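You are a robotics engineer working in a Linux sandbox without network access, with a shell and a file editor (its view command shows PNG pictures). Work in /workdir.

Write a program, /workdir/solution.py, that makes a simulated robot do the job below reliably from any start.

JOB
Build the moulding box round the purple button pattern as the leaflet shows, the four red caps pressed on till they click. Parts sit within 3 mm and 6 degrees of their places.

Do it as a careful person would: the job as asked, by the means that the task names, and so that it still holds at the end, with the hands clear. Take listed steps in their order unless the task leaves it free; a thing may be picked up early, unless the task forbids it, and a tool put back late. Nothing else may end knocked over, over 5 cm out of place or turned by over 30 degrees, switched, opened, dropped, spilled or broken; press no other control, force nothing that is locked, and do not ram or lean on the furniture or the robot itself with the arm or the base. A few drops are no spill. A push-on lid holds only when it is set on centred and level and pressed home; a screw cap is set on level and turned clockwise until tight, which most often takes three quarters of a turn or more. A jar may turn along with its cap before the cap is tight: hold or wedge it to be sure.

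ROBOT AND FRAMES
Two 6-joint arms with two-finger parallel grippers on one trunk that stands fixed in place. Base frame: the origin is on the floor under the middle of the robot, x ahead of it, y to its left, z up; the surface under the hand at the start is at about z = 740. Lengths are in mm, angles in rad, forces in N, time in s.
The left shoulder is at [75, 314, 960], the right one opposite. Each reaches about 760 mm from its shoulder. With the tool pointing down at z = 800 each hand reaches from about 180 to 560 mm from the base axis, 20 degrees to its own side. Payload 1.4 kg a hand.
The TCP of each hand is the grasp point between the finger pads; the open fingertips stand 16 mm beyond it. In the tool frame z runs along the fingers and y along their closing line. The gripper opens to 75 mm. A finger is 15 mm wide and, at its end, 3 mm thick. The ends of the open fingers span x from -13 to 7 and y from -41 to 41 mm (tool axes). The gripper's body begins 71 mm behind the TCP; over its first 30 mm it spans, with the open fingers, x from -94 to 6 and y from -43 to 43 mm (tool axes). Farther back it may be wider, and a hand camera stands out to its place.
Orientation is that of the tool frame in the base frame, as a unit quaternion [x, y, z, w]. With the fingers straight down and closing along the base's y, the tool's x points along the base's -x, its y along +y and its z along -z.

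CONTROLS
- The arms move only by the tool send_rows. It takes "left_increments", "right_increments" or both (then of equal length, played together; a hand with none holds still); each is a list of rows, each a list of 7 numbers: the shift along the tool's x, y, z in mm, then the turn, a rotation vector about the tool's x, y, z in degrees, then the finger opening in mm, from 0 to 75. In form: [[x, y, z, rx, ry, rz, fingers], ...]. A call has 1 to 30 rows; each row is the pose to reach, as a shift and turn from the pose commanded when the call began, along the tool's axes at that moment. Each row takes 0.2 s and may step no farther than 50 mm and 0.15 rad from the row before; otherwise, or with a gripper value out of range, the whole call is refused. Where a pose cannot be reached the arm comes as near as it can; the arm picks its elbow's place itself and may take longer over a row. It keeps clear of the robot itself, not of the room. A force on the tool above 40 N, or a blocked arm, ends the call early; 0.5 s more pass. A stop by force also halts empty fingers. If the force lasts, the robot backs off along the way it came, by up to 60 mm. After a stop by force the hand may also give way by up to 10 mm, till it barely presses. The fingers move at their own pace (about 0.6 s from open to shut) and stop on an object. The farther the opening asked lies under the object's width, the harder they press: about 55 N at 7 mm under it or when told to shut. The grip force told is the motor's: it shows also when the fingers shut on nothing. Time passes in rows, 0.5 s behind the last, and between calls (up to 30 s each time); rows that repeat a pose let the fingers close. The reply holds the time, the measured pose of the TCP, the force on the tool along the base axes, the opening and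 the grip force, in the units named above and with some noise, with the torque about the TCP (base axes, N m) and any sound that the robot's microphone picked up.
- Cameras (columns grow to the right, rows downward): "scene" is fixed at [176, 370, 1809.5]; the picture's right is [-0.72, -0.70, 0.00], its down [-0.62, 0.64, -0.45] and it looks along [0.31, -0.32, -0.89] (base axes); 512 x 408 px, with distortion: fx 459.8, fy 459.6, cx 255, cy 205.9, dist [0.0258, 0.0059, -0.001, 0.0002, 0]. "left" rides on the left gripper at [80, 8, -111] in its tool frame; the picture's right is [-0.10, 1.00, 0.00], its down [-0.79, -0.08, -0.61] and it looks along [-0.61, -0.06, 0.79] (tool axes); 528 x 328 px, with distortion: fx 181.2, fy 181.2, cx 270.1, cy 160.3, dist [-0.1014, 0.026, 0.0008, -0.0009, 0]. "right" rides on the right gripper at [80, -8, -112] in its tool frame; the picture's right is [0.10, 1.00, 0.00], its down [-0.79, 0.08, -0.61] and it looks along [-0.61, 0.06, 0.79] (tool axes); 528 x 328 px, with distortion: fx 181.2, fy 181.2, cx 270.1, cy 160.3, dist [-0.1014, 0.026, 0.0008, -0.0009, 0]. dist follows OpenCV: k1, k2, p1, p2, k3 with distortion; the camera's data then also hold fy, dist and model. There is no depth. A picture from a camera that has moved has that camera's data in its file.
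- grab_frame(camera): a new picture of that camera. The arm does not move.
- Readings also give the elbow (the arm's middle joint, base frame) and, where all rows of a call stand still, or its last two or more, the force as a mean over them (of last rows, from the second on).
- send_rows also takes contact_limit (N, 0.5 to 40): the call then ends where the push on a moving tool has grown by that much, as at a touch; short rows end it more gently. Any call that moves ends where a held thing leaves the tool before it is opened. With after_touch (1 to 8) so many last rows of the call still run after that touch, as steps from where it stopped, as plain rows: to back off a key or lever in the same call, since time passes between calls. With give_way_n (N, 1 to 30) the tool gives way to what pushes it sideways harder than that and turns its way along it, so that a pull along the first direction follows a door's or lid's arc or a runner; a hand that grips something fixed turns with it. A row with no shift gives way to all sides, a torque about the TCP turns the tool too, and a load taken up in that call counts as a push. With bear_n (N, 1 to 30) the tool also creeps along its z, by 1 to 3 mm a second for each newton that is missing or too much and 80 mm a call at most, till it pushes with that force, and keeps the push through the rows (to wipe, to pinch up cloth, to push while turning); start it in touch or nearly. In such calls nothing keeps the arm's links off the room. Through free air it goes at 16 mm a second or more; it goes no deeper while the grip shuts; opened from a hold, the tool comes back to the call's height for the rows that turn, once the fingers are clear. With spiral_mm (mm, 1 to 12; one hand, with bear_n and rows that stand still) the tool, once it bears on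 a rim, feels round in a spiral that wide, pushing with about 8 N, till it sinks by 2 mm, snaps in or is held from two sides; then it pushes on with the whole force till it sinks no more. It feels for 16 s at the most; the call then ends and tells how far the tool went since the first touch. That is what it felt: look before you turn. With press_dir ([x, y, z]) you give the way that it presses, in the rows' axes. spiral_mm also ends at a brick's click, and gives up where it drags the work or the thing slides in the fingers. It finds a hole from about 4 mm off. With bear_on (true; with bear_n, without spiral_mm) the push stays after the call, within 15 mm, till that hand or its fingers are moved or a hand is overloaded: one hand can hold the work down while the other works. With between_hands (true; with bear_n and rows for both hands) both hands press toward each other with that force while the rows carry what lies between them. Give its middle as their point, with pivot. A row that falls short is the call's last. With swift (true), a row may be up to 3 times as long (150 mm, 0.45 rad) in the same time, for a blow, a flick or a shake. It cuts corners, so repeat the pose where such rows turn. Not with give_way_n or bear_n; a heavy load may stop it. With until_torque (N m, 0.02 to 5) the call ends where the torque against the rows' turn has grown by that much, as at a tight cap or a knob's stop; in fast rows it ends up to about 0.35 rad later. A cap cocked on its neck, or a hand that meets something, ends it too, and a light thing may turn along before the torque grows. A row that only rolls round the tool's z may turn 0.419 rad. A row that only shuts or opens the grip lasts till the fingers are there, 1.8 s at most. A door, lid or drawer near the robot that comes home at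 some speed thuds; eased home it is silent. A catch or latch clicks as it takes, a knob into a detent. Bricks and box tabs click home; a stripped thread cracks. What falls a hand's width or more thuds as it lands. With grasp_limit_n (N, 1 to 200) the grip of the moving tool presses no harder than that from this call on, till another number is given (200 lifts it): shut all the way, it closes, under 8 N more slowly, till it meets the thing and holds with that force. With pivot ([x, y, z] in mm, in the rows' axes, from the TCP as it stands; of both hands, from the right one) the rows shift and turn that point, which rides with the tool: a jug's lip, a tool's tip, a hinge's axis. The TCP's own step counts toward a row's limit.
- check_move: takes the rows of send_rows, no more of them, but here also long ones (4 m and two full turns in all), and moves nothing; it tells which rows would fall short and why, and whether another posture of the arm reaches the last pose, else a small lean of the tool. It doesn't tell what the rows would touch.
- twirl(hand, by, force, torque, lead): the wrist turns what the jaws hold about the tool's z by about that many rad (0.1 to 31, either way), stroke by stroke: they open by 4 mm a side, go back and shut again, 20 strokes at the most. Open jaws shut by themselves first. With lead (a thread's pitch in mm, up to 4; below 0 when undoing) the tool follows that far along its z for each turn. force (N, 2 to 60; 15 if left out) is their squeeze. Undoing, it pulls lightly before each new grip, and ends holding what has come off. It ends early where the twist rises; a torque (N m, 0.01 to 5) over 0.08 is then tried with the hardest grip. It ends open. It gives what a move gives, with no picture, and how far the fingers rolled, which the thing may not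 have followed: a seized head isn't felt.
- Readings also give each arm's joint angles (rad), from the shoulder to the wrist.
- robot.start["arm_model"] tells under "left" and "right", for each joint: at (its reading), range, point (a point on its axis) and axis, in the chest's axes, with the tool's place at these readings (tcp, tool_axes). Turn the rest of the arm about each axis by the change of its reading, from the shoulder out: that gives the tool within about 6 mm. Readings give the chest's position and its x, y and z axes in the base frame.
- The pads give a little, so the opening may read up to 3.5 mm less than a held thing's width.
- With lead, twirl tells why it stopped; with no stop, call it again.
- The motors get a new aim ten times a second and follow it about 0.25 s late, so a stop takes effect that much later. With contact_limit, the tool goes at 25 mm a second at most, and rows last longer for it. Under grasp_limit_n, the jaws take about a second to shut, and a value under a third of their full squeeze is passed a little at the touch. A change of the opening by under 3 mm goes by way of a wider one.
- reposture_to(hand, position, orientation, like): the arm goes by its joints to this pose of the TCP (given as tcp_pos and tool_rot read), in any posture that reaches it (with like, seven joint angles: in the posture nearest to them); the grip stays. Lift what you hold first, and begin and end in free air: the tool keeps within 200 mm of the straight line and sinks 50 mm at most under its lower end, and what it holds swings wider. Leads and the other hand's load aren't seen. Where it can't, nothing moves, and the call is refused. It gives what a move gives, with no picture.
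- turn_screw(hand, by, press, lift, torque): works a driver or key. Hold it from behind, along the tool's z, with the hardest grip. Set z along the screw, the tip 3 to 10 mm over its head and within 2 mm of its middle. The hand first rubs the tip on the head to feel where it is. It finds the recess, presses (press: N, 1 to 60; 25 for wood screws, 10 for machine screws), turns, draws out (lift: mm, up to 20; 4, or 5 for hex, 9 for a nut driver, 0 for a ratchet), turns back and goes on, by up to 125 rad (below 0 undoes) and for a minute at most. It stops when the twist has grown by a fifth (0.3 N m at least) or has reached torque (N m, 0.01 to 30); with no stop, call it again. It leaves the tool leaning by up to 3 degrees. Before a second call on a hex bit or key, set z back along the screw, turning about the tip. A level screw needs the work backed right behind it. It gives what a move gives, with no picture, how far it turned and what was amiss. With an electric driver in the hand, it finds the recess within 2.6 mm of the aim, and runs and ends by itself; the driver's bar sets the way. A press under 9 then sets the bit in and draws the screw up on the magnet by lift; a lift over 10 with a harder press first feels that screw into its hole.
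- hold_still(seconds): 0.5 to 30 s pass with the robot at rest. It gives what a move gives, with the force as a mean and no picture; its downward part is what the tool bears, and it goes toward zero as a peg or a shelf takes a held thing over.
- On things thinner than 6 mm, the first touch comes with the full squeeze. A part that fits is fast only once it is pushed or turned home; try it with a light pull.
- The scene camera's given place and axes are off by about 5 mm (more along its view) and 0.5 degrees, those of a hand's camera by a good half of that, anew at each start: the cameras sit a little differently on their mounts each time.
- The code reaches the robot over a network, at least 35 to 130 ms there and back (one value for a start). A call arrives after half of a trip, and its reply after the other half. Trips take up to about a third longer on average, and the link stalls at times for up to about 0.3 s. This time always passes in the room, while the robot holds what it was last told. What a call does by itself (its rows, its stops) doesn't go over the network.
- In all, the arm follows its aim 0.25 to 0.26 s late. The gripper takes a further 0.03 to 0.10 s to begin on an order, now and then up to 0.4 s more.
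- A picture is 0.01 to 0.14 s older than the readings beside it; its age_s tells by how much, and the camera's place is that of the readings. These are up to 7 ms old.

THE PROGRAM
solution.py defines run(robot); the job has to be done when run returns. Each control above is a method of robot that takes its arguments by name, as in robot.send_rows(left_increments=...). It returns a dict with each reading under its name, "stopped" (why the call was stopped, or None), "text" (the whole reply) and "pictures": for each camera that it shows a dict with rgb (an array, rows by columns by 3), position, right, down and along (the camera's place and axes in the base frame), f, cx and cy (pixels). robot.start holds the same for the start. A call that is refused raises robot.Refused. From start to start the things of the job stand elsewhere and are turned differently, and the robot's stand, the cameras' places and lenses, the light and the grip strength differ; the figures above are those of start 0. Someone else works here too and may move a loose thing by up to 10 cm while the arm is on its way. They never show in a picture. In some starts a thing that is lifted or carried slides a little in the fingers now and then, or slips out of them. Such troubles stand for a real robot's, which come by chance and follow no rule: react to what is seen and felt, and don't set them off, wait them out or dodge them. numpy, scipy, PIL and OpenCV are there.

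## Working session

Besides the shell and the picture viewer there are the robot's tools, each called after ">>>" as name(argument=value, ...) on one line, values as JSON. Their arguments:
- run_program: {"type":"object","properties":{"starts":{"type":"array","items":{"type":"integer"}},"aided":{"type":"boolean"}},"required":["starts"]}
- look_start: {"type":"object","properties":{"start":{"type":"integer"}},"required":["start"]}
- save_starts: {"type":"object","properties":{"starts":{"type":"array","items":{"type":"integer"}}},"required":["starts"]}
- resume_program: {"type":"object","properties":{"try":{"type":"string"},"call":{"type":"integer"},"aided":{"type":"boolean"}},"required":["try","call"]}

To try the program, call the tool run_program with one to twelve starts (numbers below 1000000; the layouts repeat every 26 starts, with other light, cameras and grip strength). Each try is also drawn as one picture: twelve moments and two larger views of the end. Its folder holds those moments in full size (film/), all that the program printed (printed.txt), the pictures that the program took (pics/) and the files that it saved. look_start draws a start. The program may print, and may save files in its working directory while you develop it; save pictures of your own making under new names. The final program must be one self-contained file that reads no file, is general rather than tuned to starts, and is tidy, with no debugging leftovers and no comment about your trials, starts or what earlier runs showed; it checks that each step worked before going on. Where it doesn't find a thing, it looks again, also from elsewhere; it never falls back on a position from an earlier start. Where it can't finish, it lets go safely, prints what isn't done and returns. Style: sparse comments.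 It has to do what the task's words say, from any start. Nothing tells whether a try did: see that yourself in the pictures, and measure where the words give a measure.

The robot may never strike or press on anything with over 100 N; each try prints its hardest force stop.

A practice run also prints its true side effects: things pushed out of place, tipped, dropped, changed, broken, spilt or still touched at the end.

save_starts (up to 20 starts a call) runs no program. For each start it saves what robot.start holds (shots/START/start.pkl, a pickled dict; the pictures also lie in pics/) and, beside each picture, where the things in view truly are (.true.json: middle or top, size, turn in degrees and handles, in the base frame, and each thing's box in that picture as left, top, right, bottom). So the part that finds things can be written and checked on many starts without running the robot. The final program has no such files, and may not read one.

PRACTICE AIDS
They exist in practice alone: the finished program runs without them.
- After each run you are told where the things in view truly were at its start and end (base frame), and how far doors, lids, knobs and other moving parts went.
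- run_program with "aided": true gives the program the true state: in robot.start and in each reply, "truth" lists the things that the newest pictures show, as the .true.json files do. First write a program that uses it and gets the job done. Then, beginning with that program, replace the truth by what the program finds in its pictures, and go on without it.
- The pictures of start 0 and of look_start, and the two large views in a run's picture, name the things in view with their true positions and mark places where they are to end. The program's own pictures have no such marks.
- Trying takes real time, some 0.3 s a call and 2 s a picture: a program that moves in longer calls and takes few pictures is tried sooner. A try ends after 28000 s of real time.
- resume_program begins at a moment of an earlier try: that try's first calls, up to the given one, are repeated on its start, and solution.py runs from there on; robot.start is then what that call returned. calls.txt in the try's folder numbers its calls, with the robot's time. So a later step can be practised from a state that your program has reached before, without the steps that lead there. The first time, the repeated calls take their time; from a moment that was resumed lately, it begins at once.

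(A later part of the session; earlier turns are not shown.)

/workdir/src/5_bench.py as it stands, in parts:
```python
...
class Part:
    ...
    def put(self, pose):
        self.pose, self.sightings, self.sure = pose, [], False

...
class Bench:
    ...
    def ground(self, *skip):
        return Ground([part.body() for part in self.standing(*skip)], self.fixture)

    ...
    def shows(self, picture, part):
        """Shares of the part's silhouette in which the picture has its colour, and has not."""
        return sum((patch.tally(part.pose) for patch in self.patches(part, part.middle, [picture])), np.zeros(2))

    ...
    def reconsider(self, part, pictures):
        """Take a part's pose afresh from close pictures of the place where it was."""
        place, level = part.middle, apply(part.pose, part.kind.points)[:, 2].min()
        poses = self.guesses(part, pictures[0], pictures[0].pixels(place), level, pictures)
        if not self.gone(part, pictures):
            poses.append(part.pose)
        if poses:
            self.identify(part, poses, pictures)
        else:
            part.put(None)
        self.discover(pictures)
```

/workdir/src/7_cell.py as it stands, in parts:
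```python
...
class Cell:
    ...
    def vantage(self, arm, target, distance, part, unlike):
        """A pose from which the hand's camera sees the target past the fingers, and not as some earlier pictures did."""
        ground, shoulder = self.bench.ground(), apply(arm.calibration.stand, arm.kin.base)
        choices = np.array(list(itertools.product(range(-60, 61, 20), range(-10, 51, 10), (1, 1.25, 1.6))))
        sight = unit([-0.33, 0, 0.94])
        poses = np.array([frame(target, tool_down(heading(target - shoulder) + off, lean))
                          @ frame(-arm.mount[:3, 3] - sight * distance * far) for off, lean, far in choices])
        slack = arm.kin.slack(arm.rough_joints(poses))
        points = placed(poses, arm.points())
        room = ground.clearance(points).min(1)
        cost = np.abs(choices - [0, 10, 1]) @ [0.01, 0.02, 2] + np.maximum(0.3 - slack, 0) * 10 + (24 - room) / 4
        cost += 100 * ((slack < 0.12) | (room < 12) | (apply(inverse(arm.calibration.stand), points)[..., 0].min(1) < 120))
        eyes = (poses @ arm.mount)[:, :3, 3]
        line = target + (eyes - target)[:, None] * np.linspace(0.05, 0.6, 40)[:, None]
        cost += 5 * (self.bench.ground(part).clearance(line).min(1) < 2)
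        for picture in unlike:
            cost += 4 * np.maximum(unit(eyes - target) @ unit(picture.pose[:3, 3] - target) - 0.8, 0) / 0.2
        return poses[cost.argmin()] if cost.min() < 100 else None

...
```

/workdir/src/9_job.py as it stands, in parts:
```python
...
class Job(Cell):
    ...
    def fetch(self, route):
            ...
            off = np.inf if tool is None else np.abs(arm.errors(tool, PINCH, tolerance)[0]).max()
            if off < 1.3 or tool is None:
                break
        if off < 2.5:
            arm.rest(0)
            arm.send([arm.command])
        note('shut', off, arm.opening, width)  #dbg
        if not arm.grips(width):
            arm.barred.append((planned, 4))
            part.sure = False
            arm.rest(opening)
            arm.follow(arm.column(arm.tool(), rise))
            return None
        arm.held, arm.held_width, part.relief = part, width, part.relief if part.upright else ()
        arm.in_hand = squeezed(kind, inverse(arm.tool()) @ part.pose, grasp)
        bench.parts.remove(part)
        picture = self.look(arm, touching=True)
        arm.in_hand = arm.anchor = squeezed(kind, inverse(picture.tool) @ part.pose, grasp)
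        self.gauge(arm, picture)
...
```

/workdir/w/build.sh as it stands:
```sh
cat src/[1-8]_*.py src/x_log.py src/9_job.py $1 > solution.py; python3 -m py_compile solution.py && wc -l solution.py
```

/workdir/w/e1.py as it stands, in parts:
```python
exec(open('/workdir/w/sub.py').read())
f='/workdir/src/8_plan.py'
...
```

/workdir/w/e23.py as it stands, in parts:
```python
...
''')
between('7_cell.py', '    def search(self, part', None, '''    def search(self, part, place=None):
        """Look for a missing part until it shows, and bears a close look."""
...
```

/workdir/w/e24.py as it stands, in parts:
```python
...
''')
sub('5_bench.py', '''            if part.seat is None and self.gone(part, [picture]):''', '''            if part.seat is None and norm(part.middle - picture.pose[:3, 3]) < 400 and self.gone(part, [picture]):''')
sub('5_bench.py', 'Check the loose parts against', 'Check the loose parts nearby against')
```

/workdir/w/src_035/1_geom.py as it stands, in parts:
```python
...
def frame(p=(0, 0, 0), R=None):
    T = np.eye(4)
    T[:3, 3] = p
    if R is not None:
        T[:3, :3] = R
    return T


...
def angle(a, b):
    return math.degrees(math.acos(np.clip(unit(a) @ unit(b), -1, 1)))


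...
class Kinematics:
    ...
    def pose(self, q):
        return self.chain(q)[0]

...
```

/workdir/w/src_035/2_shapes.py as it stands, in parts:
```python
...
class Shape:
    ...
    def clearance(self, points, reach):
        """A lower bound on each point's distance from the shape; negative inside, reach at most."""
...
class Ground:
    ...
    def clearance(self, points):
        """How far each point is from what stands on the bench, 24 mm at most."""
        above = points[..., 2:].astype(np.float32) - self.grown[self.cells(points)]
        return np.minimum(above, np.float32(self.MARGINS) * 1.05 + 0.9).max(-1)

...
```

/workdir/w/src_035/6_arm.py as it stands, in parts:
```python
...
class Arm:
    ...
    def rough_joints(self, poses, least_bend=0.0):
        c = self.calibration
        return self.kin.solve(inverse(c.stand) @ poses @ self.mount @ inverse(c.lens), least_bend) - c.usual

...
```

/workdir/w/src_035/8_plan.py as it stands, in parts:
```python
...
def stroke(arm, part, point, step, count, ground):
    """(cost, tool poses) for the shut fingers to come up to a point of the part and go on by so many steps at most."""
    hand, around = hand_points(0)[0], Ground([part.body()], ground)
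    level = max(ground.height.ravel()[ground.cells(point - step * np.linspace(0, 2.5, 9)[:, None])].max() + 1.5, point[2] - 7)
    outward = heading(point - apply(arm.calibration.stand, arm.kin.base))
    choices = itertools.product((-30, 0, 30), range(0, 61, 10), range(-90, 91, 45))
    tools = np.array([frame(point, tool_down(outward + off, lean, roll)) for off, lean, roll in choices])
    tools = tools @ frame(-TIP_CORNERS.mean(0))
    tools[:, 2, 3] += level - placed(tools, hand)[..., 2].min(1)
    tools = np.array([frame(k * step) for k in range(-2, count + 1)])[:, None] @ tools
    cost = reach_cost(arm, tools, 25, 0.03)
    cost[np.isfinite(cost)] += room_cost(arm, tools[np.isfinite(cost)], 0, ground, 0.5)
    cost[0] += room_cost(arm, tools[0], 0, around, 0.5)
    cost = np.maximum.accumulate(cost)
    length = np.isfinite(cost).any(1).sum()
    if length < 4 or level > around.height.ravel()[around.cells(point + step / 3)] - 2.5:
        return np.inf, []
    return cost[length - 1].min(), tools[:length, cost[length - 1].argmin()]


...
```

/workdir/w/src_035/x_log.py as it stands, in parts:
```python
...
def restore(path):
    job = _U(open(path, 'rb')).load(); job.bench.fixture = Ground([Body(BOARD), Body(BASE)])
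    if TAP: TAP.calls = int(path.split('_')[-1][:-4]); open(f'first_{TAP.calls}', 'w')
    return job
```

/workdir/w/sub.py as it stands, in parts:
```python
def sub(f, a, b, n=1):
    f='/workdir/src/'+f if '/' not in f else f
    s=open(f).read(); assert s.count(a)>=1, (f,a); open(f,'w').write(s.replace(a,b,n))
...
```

```bash
cd /workdir; export OMP_NUM_THREADS=1; cp -r src w/src_037; cat w/sub.py; cat > w/ed.py <<'E'
exec(open('/workdir/w/sub.py').read())
sub('7_cell.py','''        choices = np.array(list(itertools.product(range(-60, 61, 20), range(-10, 51, 10), (1, 1.25, 1.6))))
''','''        choices = np.array(list(itertools.product(range(-60, 61, 20), range(-10, 51, 10), range(-90, 91, 45), (1, 1.25, 1.6))))
''')
sub('7_cell.py','''+ off, lean))
                          @ frame(-arm.mount[:3, 3] - sight * distance * far) for off, lean, far in choices])''','''+ off, lean, roll))
                          @ frame(-arm.mount[:3, 3] - sight * distance * far) for off, lean, roll, far in choices])''')
sub('7_cell.py','''np.abs(choices - [0, 10, 1]) @ [0.01, 0.02, 2]''','''np.abs(choices - [0, 10, 0, 1]) @ [0.01, 0.02, 0.025, 2]''')
sub('7_cell.py','''        cost += 5 * (self.bench.ground(part).clearance(line).min(1) < 2)
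''','''        cost += 12 * np.clip(1 - self.bench.ground(part).clearance(line).min(1) / 5, 0, 1)
''')
E
python3 w/ed.py; cat > w/t1.py <<'E'
exec(open('/workdir/w/dev.py').read())
job=restore('/workdir/runs/037_start178/state_2_228.pkl'); b=job.bench; arm=job.arms[0]
part=[p for p in b.parts if p.kind.name=='cone' and p.seat is None][0]
class P: pass
un=[]
for i in range(2):
    t=time.process_time(); T=job.vantage(arm,part.middle,163,part,un); p=P(); p.pose=T@arm.mount; un.append(p)
    e=p.pose[:3,3]; line=part.middle+(e-part.middle)*np.linspace(.05,.6,40)[:,None]
    print(e-part.middle, angle(T[:3,2],-Z), arm.rough_joints(T), b.ground(part).clearance(line).min(), time.process_time()-t)
E
python3 w/t1.py; grep -n "class Ground" -A60 src/2_shapes.py
```

```text
def sub(f, a, b, n=1):
    f='/workdir/src/'+f if '/' not in f else f
    s=open(f).read(); assert s.count(a)>=1, (f,a); open(f,'w').write(s.replace(a,b,n))
def between(f, a, b, new):
    f='/workdir/src/'+f if '/' not in f else f
    s=open(f).read(); i=s.index(a); j=s.index(b,i) if b else len(s); open(f,'w').write(s[:i]+new+s[j:])
[-74.4  -94.73 164.33] 19.999999999999993 [-0.19  0.97  0.96  0.86  1.65  1.18] 5.1 0.20647763800000002
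[-88.82 126.03 210.34] 19.999999999999993 [-0.22  0.8   1.09  0.97  1.3  -1.42] 5.1 0.17880241800000007
121:class Ground:
122-    """A height map of the bench, in 1 mm cells."""
123-
124-    CORNER, SIZE = np.array([-400, -640]), (780, 1240)
125-    MARGINS = (0, 2, 4, 7, 12, 22)
126-
127-    def __init__(self, bodies, under=None):
128-        self.height = np.full(self.SIZE, TABLE, np.float32) if under is None else under.height.copy()
129-        for body in bodies:
130-            for solid in body.shape.solids:
131-                self.stamp(solid, body.pose)
132-
133-    def stamp(self, solid, pose):
134-        corners = apply(pose, solid.corners)[:, :2] - self.CORNER
135-        low = np.clip(np.floor(corners.min(0)), 0, self.SIZE).astype(int)
136-        high = np.clip(np.ceil(corners.max(0)) + 1, 0, self.SIZE).astype(int)
137-        x, y = np.arange(low[0], high[0])[:, None] + self.CORNER[0], np.arange(low[1], high[1]) + self.CORNER[1]
138-        top, bottom = np.full(high - low, np.inf), np.full(high - low, -np.inf)
139-        for a, b, c, d in solid.planes @ inverse(pose):
140-            c = c if abs(c) > 1e-6 else 1e-6
141-            level = (0.01 - a * x - b * y - d) / c
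142-            top, bottom = (np.minimum(top, level), bottom) if c > 0 else (top, np.maximum(bottom, level))
143-        cells = self.height[low[0]:high[0], low[1]:high[1]]
144-        np.maximum(cells, np.where(top >= bottom, top, TABLE), out=cells)
145-
146-    @functools.cached_property
147-    def grown(self):
148-        maps = [self.height]
149-        for step in np.diff(self.MARGINS):
150-            maps.append(cv2.dilate(maps[-1], cv2.getStructuringElement(cv2.MORPH_ELLIPSE, (2 * step + 1,) * 2)))
151-        return np.stack(maps, -1).reshape(-1, len(maps))
152-
153-    @functools.cached_property
154-    def shrunk(self):
155-        return cv2.erode(self.height, np.ones((3, 3))).ravel()
156-
157-    def cells(self, points):
158-        ij = np.clip((points[..., :2] - self.CORNER + 0.5).astype(int), 0, np.subtract(self.SIZE, 1))
159-        return ij[..., 0] * self.SIZE[1] + ij[..., 1]
160-
161-    def clearance(self, points):
162-        """How far each point is from what stands on the bench, 24 mm at most."""
163-        above = points[..., 2:].astype(np.float32) - self.grown[self.cells(points)]
164-        return np.minimum(above, np.float32(self.MARGINS) * 1.05 + 0.9).max(-1)
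165-
166-    def lift(self, points):
167-        """How far each set of points must rise, or may sink, to rest on the bench."""
168-        return (self.shrunk[self.cells(points)] - points[..., 2]).max(-1)
169-
170-
171-def placed(poses, points):
172-    """The points as each of a stack of poses puts them."""
173-    return points @ np.swapaxes(poses[..., :3, :3], -1, -2) + poses[..., None, :3, 3]
```

```bash
cd /workdir; export OMP_NUM_THREADS=1; cat > w/ed.py <<'E'
exec(open('/workdir/w/sub.py').read())
sub('5_bench.py','''        """Take a part's pose afresh from close pictures of the place where it was."""
''','''        """Take a part's pose afresh from close pictures of the place where it was, unless that is hidden in them."""
        if part.sightings and max(self.shows(picture, part).sum() for picture in pictures) < 0.12:
            return
''')
sub('9_job.py','''            arm.barred.append((planned, 4))
            part.sure = False
''','''            arm.barred.append((planned, 4))
            part.put(part.pose)
''')
E
python3 w/ed.py; sed -n 325,376p src/4_vision.py; cat w/d5.py; sh w/build.sh
```

```text
        contrasts.append(np.sqrt(np.ptp(light - np.outer(light @ offsets, offsets) / (2 * offsets @ offsets), axis=1)))
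    return (contrasts[0] - contrasts[1])[shown]


class Patch:
    """The piece of a picture round a place, as evidence for or against a part's silhouette there."""

    CELLS = 72

    def __init__(self, picture, kind, place, others):
        self.picture, self.kind = picture, kind
        eye, middle = picture.pose[:3, 3], picture.pixels(place)
        half = min(np.linalg.norm(picture.slopes(place), 2) * (1.3 * kind.radius + 14), 260)
        self.corner, self.step = middle - half, 2 * half / self.CELLS
        uv = self.corner + self.step * np.stack(np.meshgrid(*[np.arange(self.CELLS)] * 2), -1)
        rays = picture.rays(uv.reshape(-1, 2))
        depth, body, stuff, _ = cast(eye, rays, others + picture.robot)
        height = eye[2] + rays[:, 2] * np.minimum(depth, 1e4)
        hidden = (depth < norm(place - eye)) & (height > max(place[2] - kind.middle[2] + 2, 2))
        stuff = np.where(body < 0, -1, stuff).reshape(uv.shape[:2])
        vote = 2 * sample(picture.coloured(kind.colour), uv) - 1
        alike = made_of(stuff, kind.colour, "paper")
        if kind.colour == "grey":
            alike |= (stuff < 0) | made_of(stuff, "post", "steel", "plate", "finger", "table")
        doubtful = cv2.dilate(np.uint8(alike), np.ones((3, 3))) > 0
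        vote[doubtful] = np.minimum(vote[doubtful], 0)
        for name, darker in (("table", 0.08), ("plate", 0.15), ("paper", 0.2)) if kind.colour == "grey" else ():
            light, pale = sample(picture.features, uv)[..., 0], made_of(stuff, name)
            if pale.any():
                dip = cv2.morphologyEx(np.where(pale, light, np.median(light[pale])), cv2.MORPH_BLACKHAT, np.ones((19, 19)))
                vote[pale] += np.clip((dip[pale] - darker) * 6, -0.5, 0.3)
        vote[(hidden.reshape(vote.shape) & (vote < 0)) | ~picture.inside(uv, 0)] = 0
        self.vote = np.float32(vote)

    def silhouettes(self, poses):
        outlines = [np.int32(16 * np.clip((self.picture.pixels(placed(poses, s.corners)) - self.corner) / self.step,
                                          -500, 500)) for s in self.kind.shape.solids if s.marked]
        for hulls in zip(*outlines):
            canvas = np.zeros(self.vote.shape, np.uint8)
            for hull in hulls:
                cv2.fillConvexPoly(canvas, cv2.convexHull(hull), 1, cv2.LINE_8, 4)
            yield canvas

    def scores(self, poses):
        return np.array([np.vdot(self.vote, canvas) for canvas in self.silhouettes(poses)])

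    def tally(self, pose):
        """Shares of the silhouette that speak for the part and, its blurred rim aside, against it."""
        inside = next(self.silhouettes(pose[None])) > 0
        votes = np.array([self.vote[inside], -cv2.dilate(self.vote, np.ones((3, 3)))[inside]])
        return np.maximum(votes, 0).sum(1) / max(inside.sum(), 1)


_follow, _fill, _release, TOSS = Arm.follow, Job.fill, Route.release, {}
def _fill2(self, name, seat):
    if 'rng' not in TOSS:
        TOSS['rng'] = np.random.default_rng(int(self.robot.start['pictures']['left']['rgb'].sum()) + SALT)
    TOSS['on'] = COUNTS.get(name, 0)
    if name in SKIP: return
    for again in (1, 0):
        n = TOSS['on']
        try: return _fill(self, name, seat)
        except Trouble:
            if n - TOSS['on'] < 2 or not again: raise
def _release2(self, *a):
    out = _release(self, *a); TOSS['final'] = out[2]; return out
def _follow2(self, path, width=None, gently=False, rest=False):
    if self.held and TOSS.get('on') and TOSS.get('final') and len(path) > 10 and not gently:
        TOSS['on'] -= 1; TOSS['final'] = False; rng = TOSS['rng']
        k = int(len(path) * rng.uniform(0.1, 1.0))
        note('TOSS', self.held.kind.name, k, len(path))
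        _follow(self, path[:k])
        if self.held.kind.name not in RACKS and rng.random() < 0.5:
            _follow(self, self.column(self.tool(), max(145 - self.tool()[2, 3], 5)))
            _follow(self, np.linspace(self.q, np.clip(self.q + [0, 0, 0, 0, 0, rng.uniform(-1.5, 1.5)], self.kin.low + 0.2, self.kin.high - 0.2), 12)[1:])
        self.send([self.command], self.held_width + 18)
        _follow(self, self.column(self.tool(), 15))
        raise Dropped
    return _follow(self, path, width, gently, rest)
Arm.follow, Job.fill, Route.release, Job.inspect = _follow2, _fill2, _release2, lambda self: None
BUDGET, SALT, COUNTS, SKIP = 1000, 1, {'notched wall': 2, 'short wall': 0}, ('pattern', 'cone', 'cap', 'pin', 'bridge', 'short wall')
2584 solution.py
```

>>> run_program(starts=[178,204,230,205,182,184,185,186], aided=true)

```text
start 178: the program ran to its end; ended at 1114 s after 795 calls; force stops 0; side effects: mould sprue on the floor; picture: runs/038_start178/film.png
truly, at the start (base frame, mm): purple button pattern middle [414.0, 273.0, 758.0], turned -8.0 degrees; green locating cone middle [622.0, 375.0, 759.0], turned 22.0 degrees; notched mould wall middle [595.0, 375.0, 773.0], turned -90.0 degrees; short mould wall middle [475.0, 375.0, 773.0], turned -90.0 degrees; green locating cone middle [425.0, -287.0, 748.0], turned 166.0 degrees; notched mould wall middle [655.0, 375.0, 773.0], turned -90.0 degrees; short mould wall middle [535.0, 375.0, 773.0], turned -90.0 degrees; grey sprue bridge middle [564.0, -68.0, 759.0], turned 163.0 degrees; yellow sprue pin middle [376.0, -194.0, 784.0], turned 76.0 degrees; red post cap middle [463.0, -95.0, 756.0], turned -95.0 degrees; red post cap middle [670.0, -207.0, 756.0],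 turned -110.0 degrees; red post cap middle [416.0, -2.0, 756.0], turned 155.0 degrees; red post cap middle [456.0, -195.0, 756.0], turned -136.0 degrees; slotted mould base middle [565.0, 130.0, 786.0], turned -90.0 degrees; mould work board middle [630.0, 130.0, 757.0], turned -90.0 degrees
truly, at the end (base frame, mm): purple button pattern middle [566.0, 130.0, 773.0], turned -90.0 degrees; notched mould wall middle [617.0, 131.0, 793.0], turned -90.0 degrees; short mould wall middle [565.0, 198.0, 793.0], turned -180.0 degrees; green locating cone middle [566.0, 76.0, 779.0], turned 123.0 degrees; notched mould wall middle [513.0, 130.0, 793.0], turned -90.0 degrees; short mould wall middle [565.0, 62.0, 793.0], turned -180.0 degrees; grey sprue bridge middle [564.0, 130.0, 815.0], turned 90.0 degrees; red post cap middle [617.0, 198.0, 824.0], turned -39.0 degrees; red post cap middle [514.0, 62.0, 824.0], turned -107.0 degrees; red post cap middle [618.0, 62.0, 824.0], turned 141.0 degrees; red post cap middle [513.0, 198.0, 824.0], turned -101.0 degrees
Stopped: no loose pin was found
Not done: pin
cpu 82 calls 795

start 204: the program ran to its end; ended at 827 s after 618 calls; force stops 0; side effects: none; picture: runs/038_start204/film.png
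truly, at the start (base frame, mm): purple button pattern middle [414.0, 273.0, 758.0], turned -8.0 degrees; notched mould wall middle [595.0, 375.0, 773.0], turned -90.0 degrees; short mould wall middle [475.0, 375.0, 773.0], turned -90.0 degrees; green locating cone middle [425.0, -287.0, 748.0], turned 166.0 degrees; notched mould wall middle [655.0, 375.0, 773.0], turned -90.0 degrees; short mould wall middle [535.0, 375.0, 773.0], turned -90.0 degrees; grey sprue bridge middle [564.0, -68.0, 759.0], turned 163.0 degrees; yellow sprue pin middle [376.0, -194.0, 784.0], turned 76.0 degrees; red post cap middle [463.0, -95.0, 756.0], turned -95.0 degrees; red post cap middle [670.0, -207.0, 756.0], turned -110.0 degrees; red post cap middle [416.0, -2.0, 756.0], turned 155.0 degrees; red post cap middle [456.0, -195.0, 756.0], turned -136.0 degrees
truly, at the end (base frame, mm): purple button pattern middle [565.0, 130.0, 773.0], turned -90.0 degrees; notched mould wall middle [617.0, 130.0, 793.0], turned -90.0 degrees; short mould wall middle [565.0, 198.0, 793.0], turned -180.0 degrees; notched mould wall middle [513.0, 130.0, 793.0], turned -90.0 degrees; short mould wall middle [566.0, 62.0, 793.0], turned -180.0 degrees; grey sprue bridge middle [564.0, 131.0, 815.0], turned 90.0 degrees; yellow sprue pin middle [565.0, 131.0, 815.0], turned 90.0 degrees; red post cap middle [617.0, 198.0, 824.0], turned -32.0 degrees; red post cap middle [513.0, 62.0, 824.0], turned -111.0 degrees; red post cap middle [617.0, 62.0, 824.0], turned -114.0 degrees; red post cap middle [513.0, 198.0, 824.0], turned -150.0 degrees
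Not done: pin
cpu 65 calls 618

start 230: the program ran to its end; ended at 910 s after 652 calls; force stops 0; side effects: none; picture: runs/038_start230/film.png
truly, at the start (base frame, mm): purple button pattern middle [414.0, 273.0, 758.0], turned -8.0 degrees; green locating cone middle [622.0, 375.0, 759.0], turned 22.0 degrees; notched mould wall middle [595.0, 375.0, 773.0], turned -90.0 degrees; short mould wall middle [475.0, 375.0, 773.0], turned -90.0 degrees; green locating cone middle [425.0, -287.0, 748.0], turned 166.0 degrees; notched mould wall middle [655.0, 375.0, 773.0], turned -90.0 degrees; short mould wall middle [535.0, 375.0, 773.0], turned -90.0 degrees; grey sprue bridge middle [564.0, -68.0, 759.0], turned 163.0 degrees; yellow sprue pin middle [376.0, -194.0, 784.0], turned 76.0 degrees; red post cap middle [463.0, -95.0, 756.0], turned -95.0 degrees; red post cap middle [670.0, -207.0, 756.0], turned -110.0 degrees; red post cap middle [416.0, -2.0, 756.0], turned 155.0 degrees; red post cap middle [456.0, -195.0, 756.0], turned -136.0 degrees; slotted mould base middle [565.0, 130.0, 786.0], turned -90.0 degrees
truly, at the end (base frame, mm): purple button pattern middle [565.0, 130.0, 773.0], turned -90.0 degrees; notched mould wall middle [617.0, 130.0, 793.0], turned -90.0 degrees; short mould wall middle [565.0, 198.0, 793.0], turned -180.0 degrees; green locating cone middle [565.0, 76.0, 779.0], turned 121.0 degrees; notched mould wall middle [513.0, 130.0, 793.0], turned -90.0 degrees; short mould wall middle [565.0, 62.0, 793.0], turned -180.0 degrees; grey sprue bridge middle [565.0, 130.0, 815.0], turned 90.0 degrees; yellow sprue pin middle [565.0, 131.0, 815.0], turned 72.0 degrees; red post cap middle [617.0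, 198.0, 824.0], turned -38.0 degrees; red post cap middle [513.0, 62.0, 824.0], turned -106.0 degrees; red post cap middle [617.0, 62.0, 824.0], turned -160.0 degrees; red post cap middle [513.0, 198.0, 824.0], turned 147.0 degrees
The moulding box is built.
cpu 66 calls 652

start 205: the program ran to its end; ended at 873 s after 663 calls; force stops 0; side effects: none; picture: runs/038_start205/film.png
truly, at the start (base frame, mm): purple button pattern middle [385.0, -32.0, 758.0], turned -135.0 degrees; green locating cone middle [505.0, 219.0, 759.0], turned 126.0 degrees; notched mould wall middle [595.0, 225.0, 773.0], turned -90.0 degrees; short mould wall middle [475.0, 225.0, 773.0], turned -90.0 degrees; green locating cone middle [577.0, -152.0, 759.0], turned -17.0 degrees; notched mould wall middle [655.0, 225.0, 773.0], turned -90.0 degrees; short mould wall middle [535.0, 225.0, 773.0], turned -90.0 degrees; grey sprue bridge middle [501.0, -313.0, 759.0], turned -106.0 degrees; yellow sprue pin middle [451.0, -151.0, 784.0], turned -178.0 degrees; red post cap middle [559.0, -194.0, 756.0], turned -102.0 degrees; red post cap middle [608.0, -380.0, 756.0], turned 92.0 degrees; red post cap middle [463.0, -203.0, 756.0], turned 2.0 degrees; red post cap middle [415.0, -423.0, 747.0], turned -53.0 degrees; slotted mould base middle [565.0, -20.0, 786.0], turned -90.0 degrees
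truly, at the end (base frame, mm): purple button pattern middle [566.0, -19.0, 773.0], turned -90.0 degrees; notched mould wall middle [617.0, -20.0, 793.0], turned -90.0 degrees; short mould wall middle [565.0, -87.0, 793.0], turned 0.0 degrees; green locating cone middle [565.0, 35.0, 779.0], turned 55.0 degrees; notched mould wall middle [513.0, -20.0, 793.0], turned -90.0 degrees; short mould wall middle [565.0, 49.0, 793.0], turned 0.0 degrees; grey sprue bridge middle [565.0, -20.0, 816.0], turned -90.0 degrees; yellow sprue pin middle [565.0, -20.0, 815.0], turned 122.0 degrees; red post cap middle [617.0, 49.0, 824.0], turned -75.0 degrees; red post cap middle [617.0, -87.0, 824.0], turned 123.0 degrees; red post cap middle [513.0, -87.0, 824.0], turned -161.0 degrees; red post cap middle [513.0, 49.0, 824.0], turned 85.0 degrees
The moulding box is built.
cpu 58 calls 663

start 182: the program ran to its end; ended at 1117 s after 828 calls; force stops 0; side effects: none; picture: runs/038_start182/film.png
truly, at the start (base frame, mm): purple button pattern middle [369.0, 282.0, 758.0], turned 179.0 degrees; green locating cone middle [517.0, 275.0, 759.0], turned -149.0 degrees; notched mould wall middle [545.0, 275.0, 773.0], turned -90.0 degrees; short mould wall middle [425.0, 275.0, 773.0], turned -90.0 degrees; green locating cone middle [322.0, 135.0, 759.0], turned -106.0 degrees; notched mould wall middle [605.0, 275.0, 773.0], turned -90.0 degrees; short mould wall middle [485.0, 275.0, 773.0], turned -90.0 degrees; grey sprue bridge middle [370.0, -242.0, 759.0], turned -23.0 degrees; yellow sprue pin middle [521.0, -179.0, 784.0], turned -17.0 degrees; red post cap middle [569.0, -320.0, 756.0], turned -137.0 degrees; red post cap middle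 [323.0, 30.0, 756.0], turned -59.0 degrees; red post cap middle [605.0, -122.0, 756.0], turned -31.0 degrees; red post cap middle [351.0, -27.0, 756.0], turned -139.0 degrees; slotted mould base middle [515.0, 30.0, 786.0], turned -90.0 degrees; mould work board middle [580.0, 30.0, 757.0], turned -90.0 degrees
truly, at the end (base frame, mm): purple button pattern middle [516.0, 30.0, 773.0], turned -90.0 degrees; notched mould wall middle [567.0, 30.0, 793.0], turned -90.0 degrees; short mould wall middle [515.0, 99.0, 793.0], turned -180.0 degrees; notched mould wall middle [463.0, 30.0, 793.0], turned -90.0 degrees; short mould wall middle [515.0, -38.0, 793.0], turned 0.0 degrees; grey sprue bridge middle [515.0, 30.0, 816.0], turned -90.0 degrees; yellow sprue pin middle [515.0, 30.0, 815.0], turned 87.0 degrees; red post cap middle [567.0, -37.0, 824.0], turned -60.0 degrees; red post cap middle [567.0, 99.0, 824.0], turned -62.0 degrees; red post cap middle [463.0, -37.0, 824.0], turned 47.0 degrees; red post cap middle [463.0, 99.0, 824.0], turned -157.0 degrees
The moulding box is built.
cpu 71 calls 828

start 184: the program ran to its end; ended at 809 s after 599 calls; force stops 0; side effects: none; picture: runs/038_start184/film.png
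truly, at the start (base frame, mm): purple button pattern middle [334.0, -63.0, 758.0], turned 109.0 degrees; green locating cone middle [338.0, 158.0, 759.0], turned -72.0 degrees; notched mould wall middle [545.0, 275.0, 773.0], turned -90.0 degrees; short mould wall middle [425.0, 275.0, 773.0], turned -90.0 degrees; green locating cone middle [355.0, -166.0, 759.0], turned -38.0 degrees; notched mould wall middle [605.0, 275.0, 773.0], turned -90.0 degrees; short mould wall middle [485.0, 275.0, 773.0], turned -90.0 degrees; grey sprue bridge middle [574.0, -288.0, 757.0], turned 178.0 degrees; yellow sprue pin middle [392.0, -320.0, 784.0], turned 158.0 degrees; red post cap middle [486.0, -216.0, 756.0], turned -106.0 degrees; red post cap middle [330.0, -331.0, 756.0], turned 177.0 degrees; red post cap middle [380.0, -243.0, 756.0], turned -60.0 degrees; red post cap middle [465.0, -395.0, 747.0], turned 9.0 degrees; slotted mould base middle [515.0, 30.0, 786.0], turned -90.0 degrees; mould work board middle [580.0, 30.0, 757.0], turned -90.0 degrees; mould leaflet middle [744.0, 30.0, 882.0], turned -90.0 degrees
truly, at the end (base frame, mm): notched mould wall middle [463.0, 30.0, 793.0], turned -90.0 degrees; short mould wall middle [515.0, 99.0, 793.0], turned -180.0 degrees; notched mould wall middle [567.0, 30.0, 793.0], turned -90.0 degrees; short mould wall middle [515.0, -37.0, 793.0], turned -180.0 degrees; grey sprue bridge middle [515.0, 31.0, 815.0], turned -90.0 degrees; yellow sprue pin middle [515.0, 30.0, 815.0], turned 169.0 degrees; red post cap middle [463.0, 99.0, 824.0], turned -124.0 degrees; red post cap middle [567.0, -37.0, 824.0], turned 121.0 degrees; red post cap middle [567.0, 99.0, 824.0], turned -10.0 degrees; red post cap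 middle [463.0, -37.0, 824.0], turned 133.0 degrees
The moulding box is built.
cpu 54 calls 599

start 185: the program ran to its end; ended at 676 s after 491 calls; force stops 0; side effects: none; picture: runs/038_start185/film.png
truly, at the start (base frame, mm): purple button pattern middle [328.0, -49.0, 758.0], turned -3.0 degrees; green locating cone middle [381.0, 55.0, 759.0], turned 152.0 degrees; notched mould wall middle [545.0, 175.0, 773.0], turned -90.0 degrees; short mould wall middle [425.0, 175.0, 773.0], turned -90.0 degrees; notched mould wall middle [605.0, 175.0, 773.0], turned -90.0 degrees; short mould wall middle [485.0, 175.0, 773.0], turned -90.0 degrees; grey sprue bridge middle [383.0, -427.0, 759.0], turned -114.0 degrees; yellow sprue pin middle [556.0, -327.0, 784.0], turned 97.0 degrees; red post cap middle [472.0, -216.0, 756.0], turned 95.0 degrees; red post cap middle [387.0, -206.0, 756.0], turned -86.0 degrees; red post cap middle [486.0, -285.0, 756.0], turned 104.0 degrees; red post cap middle [621.0, -320.0, 756.0], turned 98.0 degrees
truly, at the end (base frame, mm): purple button pattern middle [515.0, -70.0, 773.0], turned -90.0 degrees; notched mould wall middle [567.0, -69.0, 793.0], turned -90.0 degrees; short mould wall middle [515.0, -138.0, 793.0], turned -180.0 degrees; notched mould wall middle [463.0, -69.0, 793.0], turned -90.0 degrees; short mould wall middle [515.0, -2.0, 793.0], turned 0.0 degrees; grey sprue bridge middle [514.0, -69.0, 815.0], turned -90.0 degrees; yellow sprue pin middle [514.0, -70.0, 815.0], turned 118.0 degrees; red post cap middle [567.0, -2.0, 824.0], turned -165.0 degrees; red post cap middle [463.0, -2.0, 824.0], turned -89.0 degrees; red post cap middle [567.0, -138.0, 824.0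], turned 110.0 degrees; red post cap middle [463.0, -138.0, 824.0], turned -149.0 degrees
The moulding box is built.
cpu 47 calls 491

start 186: the program ran to its end; ended at 784 s after 575 calls; force stops 0; side effects: none; picture: runs/038_start186/film.png
truly, at the start (base frame, mm): purple button pattern middle [415.0, -20.0, 758.0], turned -90.0 degrees; green locating cone middle [691.0, 267.0, 759.0], turned -113.0 degrees; notched mould wall middle [595.0, 225.0, 773.0], turned -90.0 degrees; short mould wall middle [475.0, 225.0, 773.0], turned -90.0 degrees; green locating cone middle [423.0, -285.0, 759.0], turned -65.0 degrees; notched mould wall middle [655.0, 225.0, 773.0], turned -90.0 degrees; short mould wall middle [535.0, 225.0, 773.0], turned -90.0 degrees; grey sprue bridge middle [570.0, -308.0, 759.0], turned 111.0 degrees; yellow sprue pin middle [349.0, -53.0, 775.0], turned 153.0 degrees; red post cap middle [706.0, -289.0, 756.0], turned 170.0 degrees; red post cap middle [677.0, -369.0, 756.0], turned -56.0 degrees; red post cap middle [404.0, -198.0, 756.0], turned 138.0 degrees; red post cap middle [427.0, -143.0, 756.0], turned 140.0 degrees; slotted mould base middle [565.0, -20.0, 786.0], turned -90.0 degrees; mould work board middle [630.0, -20.0, 757.0], turned -90.0 degrees
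truly, at the end (base frame, mm): purple button pattern middle [565.0, -19.0, 773.0], turned -90.0 degrees; notched mould wall middle [617.0, -20.0, 793.0], turned -90.0 degrees; short mould wall middle [564.0, -87.0, 793.0], turned 0.0 degrees; notched mould wall middle [513.0, -20.0, 793.0], turned -90.0 degrees; short mould wall middle [565.0, 49.0, 793.0], turned 0.0 degrees; grey sprue bridge middle [565.0, -19.0, 815.0], turned 90.0 degrees; yellow sprue pin middle [565.0, -19.0, 815.0], turned -178.0 degrees; red post cap middle [513.0, -87.0, 824.0], turned -168.0 degrees; red post cap middle [513.0, 49.0, 824.0], turned -57.0 degrees; red post cap middle [617.0, 49.0, 824.0], turned 158.0 degrees; red post cap middle [617.0, -87.0, 824.0], turned 43.0 degrees
Not done: pin
cpu 53 calls 575
```

```bash
cd /workdir; grep -hE "(CHECK|INSPECT) (pin)" runs/038_*/trace.txt runs/037_*/trace.txt | cut -c1-150; echo; grep -E "pin|=====|FETCH|DROPPED|UNSEATED|SLID|gone|TEXT|STUDY|DELIVER" runs/038_start178/trace.txt | cut -c1-170
```

```text
[811 1074s] CHECK pin 0.97 0.93 72 [ 0.35 -0.57  0.03] [-0.09 -0.34 -0.57  0.03  0.01  0.12] [2.02 1.84 1.88]
[826 1109s] INSPECT pin 0.78 93 [ 0.88 -0.23  0.13] 0.81 0.02
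[584 770s] CHECK pin 0.92 0.93 72 [ 0.84 -0.24  0.7 ] [-0.41 -0.73 -0.24 -0.1  -0.7  -0.53] [1.97 1.92 1.93]
[597 801s] INSPECT pin 0.72 88 [ 0.81 -0.78  0.35] 0.79 0.03
[477 637s] CHECK pin 0.99 0.91 67 [ 2.04 -1.87  1.72] [-1.35 -1.52 -1.87 -1.62  0.58  0.02] [2.02 1.9  1.88]
[489 669s] INSPECT pin 0.97 112 [ 1.54 -0.24  0.6 ] 1.03 0.04
[558 741s] CHECK pin 0.96 0.99 76 [ 0.5  -0.21  0.72] [-0.02  0.5  -0.21  0.53  0.49 -0.23] [2.07 1.95 1.93]
[573 776s] INSPECT pin 0.73 94 [ 0.29 -4.79  0.37] 0.73 0.08
[605 796s] CHECK pin 1.00 0.82 67 [ 0.75 -1.07  0.69] [ 0.07  0.75 -1.07 -0.31 -0.61 -0.25] [1.94 1.82 1.82]
[615 818s] INSPECT pin 0.78 94 [ 0.94 -4.97  0.27] 0.64 0.08
[646 832s] CHECK pin 0.96 0.99 80 [ 0.54 -0.69  0.23] [-0.32 -0.44 -0.69 -0.23  0.03 -0.41] [2.07 1.94 1.93]
[661 866s] INSPECT pin 0.84 101 [ 1.5  -0.25  0.61] 0.76 0.05
[639 879s] CHECK pin 0.98 0.92 84 [ 0.23 -0.92  0.88] [ 0.08  0.21 -0.92 -0.83 -0.28  0.36] [2.01 1.9  1.9 ]
[649 901s] INSPECT pin 0.79 100 [ 0.35 -0.68  0.45] 0.79 0.13
[732 937s] CHECK pin 0.88 0.92 112 [ 0.17 -0.44  0.51] [ 0.12  0.12 -0.44  0.27 -0.44 -0.11] [1.91 1.81 1.78]
[746 971s] INSPECT pin 0.86 160 [ 0.34 -0.35  0.49] 0.58 0.00
[497 685s] CHECK pin 1.00 0.83 69 [ 0.56 -0.27  1.12] [ 0.35 -0.44 -0.27 -0.48 -1.02  0.15] [1.95 1.83 1.81]
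[510 717s] INSPECT pin 0.84 116 [ 0.39 -0.65  0.47] 0.76 0.02
[523 685s] CHECK pin 0.88 0.97 114 [ 0.93 -1.07  0.26] [-0.56  0.74 -1.07  0.   -0.26  0.33] [1.96 1.85 1.85]
[537 718s] INSPECT pin 0.71 115 [ 1.17 -0.49  0.3 ] 0.73 0.02
[589 788s] CHECK pin 0.96 0.99 79 [ 0.62 -0.11  0.31] [ 0.48 -0.39 -0.11  0.08 -0.3  -0.13] [2.07 1.96 1.95]
[603 822s] INSPECT pin 0.93 162 [ 0.8  -0.51  0.2 ] 0.31 0.00
[530 681s] CHECK pin 0.94 1.00 82 [ 0.31 -0.22  0.67] [-0.29 -0.12 -0.22 -0.34  0.58  0.22] [2.06 1.94 1.95]
[545 715s] INSPECT pin 0.92 160 [ 0.06 -0.39  0.16] 0.49 0.01
[662 901s] CHECK pin 0.97 0.95 63 [0.3  0.05 0.26] [-0.3  -0.06  0.05  0.02  0.26 -0.45] [2.04 1.89 1.89]
[677 936s] INSPECT pin 0.88 150 [ 0.07 -0.28  0.55] 0.72 0.02
[621 790s] CHECK pin 0.84 0.99 88 [ 0.77 -0.72  1.94] [-0.29 -0.72 -0.72  1.79  0.76  0.22] [1.95 1.89 1.86]
[631 809s] INSPECT pin 0.86 138 [ 1.01 -0.4   0.18] 0.35 0.03
[532 714s] CHECK pin 1.00 0.97 71 [ 0.96 -0.4   0.2 ] [-0.09 -0.96 -0.4   0.2   0.03 -0.15] [2.09 1.97 1.95]
[547 749s] INSPECT pin 0.87 149 [ 1.2  -0.68  0.72] 0.70 0.02
[634 888s] CHECK pin 0.94 0.99 79 [ 0.76 -0.32  1.14] [-0.37 -0.67 -0.32 -0.97 -0.6  -0.52] [2.04 1.91 1.95]
[648 923s] INSPECT pin 0.70 140 [ 0.78 -0.67  1.03] 0.35 0.02

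[36 57s] found pin [-188.49 -323.95   52.01] 0.00
[36 57s]   identify pin 3 0.70 [0.96 0.68 0.93] [-188.47 -323.72   52.14] 0.23
[36 57s] ===== pattern
[36 57s] FETCH pattern left 0.30 [-150.7   142.95    7.96] lean 0.05 opening 72 rise 20.36
[40 68s] FETCH pattern left 0.30 [-150.7   142.92    7.86] lean 24.11 opening 72 rise 22.21
[52 82s] DELIVER True [ 0.    0.   17.18] tilt 4.00 lean 24.60 depth 4.66
[75 108s] ===== cone
[75 108s] STUDY cone [ 56.51 244.72  10.01]
[83 134s] FETCH cone left 2.00 [ 56.84 244.94   9.96] lean 24.01 opening 23 rise 24.98
[95 153s] DELIVER True [-0. 54. 20.] tilt 0.00 lean 24.02 depth 6.80
[117 176s] ===== cone
[117 176s] STUDY cone [-140.46 -416.52   -0.92]
[126 200s] FETCH cone right 2.00 [-140.98 -416.71   -0.13] lean 29.82 opening 23 rise 27.61
[155 243s] STUDY cone [-141.24 -416.35   -1.88]
[156 252s] TEXT heard: thud, thud, thud, thud
[162 261s] FETCH cone right 2.00 [-140.92 -416.83   -0.46] lean 30.37 opening 23 rise 27.47
[195 306s] DELIVER True [  0.   -54.    21.37] tilt 10.00 lean 51.82 depth 6.79
[280 403s] DELIVER False [-170.   -205.      1.92] tilt 14.00 lean 47.67 depth 0
[293 426s] FETCH cone left 0.30 [-168.41 -205.59   10.04] lean 23.99 opening 34 rise 28.97
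[312 458s] DELIVER True [ -0. -54.  20.] tilt 0.00 lean 24.40 depth 6.80
[328 478s] ===== notched wall
[328 478s] FETCH notched wall left 1.55 [ 30.08 244.94  23.2 ] lean 29.56 opening 64.50 rise 20
[342 496s] DELIVER True [52.  0. 36.] tilt 0.00 lean 30.72 depth 32.00
[376 532s] ===== notched wall
[376 532s] FETCH notched wall left 1.55 [ 88.99 244.69  22.56] lean 31.80 opening 64.50 rise 20
[404 561s] DELIVER True [-52.   0.  36.] tilt 0.00 lean 30.17 depth 32.00
[426 586s] ===== short wall
[426 586s] FETCH short wall left 0.25 [-29.78 244.95  23.7 ] lean 29.93 opening 24.00 rise 33.88
[438 603s] DELIVER True [  0. -68.  20.] tilt 0.00 lean 30.52 depth 48.00
[466 636s] ===== short wall
[466 636s] FETCH short wall left 0.00 [-89.92 245.05  23.94] lean 17.95 opening 24.00 rise 33.34
[479 653s] DELIVER True [ 0. 68. 20.] tilt 0.00 lean 18.37 depth 48.00
[505 683s] ===== cap
[505 683s] FETCH cap left 0.40 [-101.92 -224.84    7.05] lean 29.99 opening 46 rise 23.71
[509 695s] gone pin [-188.47 -323.72   52.14]
[519 704s] DELIVER True [52. 68. 68.] tilt 0.00 lean 30.01 depth 6.80
[535 723s] TEXT heard: snap
[540 728s] ===== cap
[541 728s] FETCH cap left 0.40 [-148.88 -131.86    7.03] lean 35.99 opening 46 rise 23.85
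[553 744s] DELIVER True [ 52. -68.  68.] tilt 0.00 lean 36.24 depth 6.80
[568 763s] TEXT heard: snap
[573 768s] ===== cap
[574 768s] FETCH cap left 0.40 [-108.69 -325.24    7.05] lean 42.01 opening 46 rise 23.90
[586 784s] DELIVER True [-52.  68.  68.] tilt 0.00 lean 42.19 depth 6.80
[599 802s] TEXT heard: snap
[604 807s] ===== cap
[605 807s] FETCH cap right 0.40 [ 105.14 -336.82    6.98] lean 41.95 opening 46 rise 23.92
[621 832s] DELIVER True [-52. -68.  68.] tilt 0.00 lean 41.77 depth 6.80
[634 849s] TEXT heard: snap
[639 854s] ===== bridge
[640 854s] FETCH bridge right 0.50 [  -0.46 -197.68   12.11] lean 29.76 opening 44 rise 28.96
[653 872s] DELIVER False [-110. -235.    0.] tilt 0.00 lean 29.38 depth 0
[669 893s] FETCH bridge left 0.00 [-111.92 -239.21   11.99] lean 24.12 opening 48 rise 28.66
[685 921s] DELIVER True [ 0.   0.  56.1] tilt 0.00 lean 23.75 depth 6.80
[699 937s] ===== pin
<run_path>.Trouble: no loose pin was found
```

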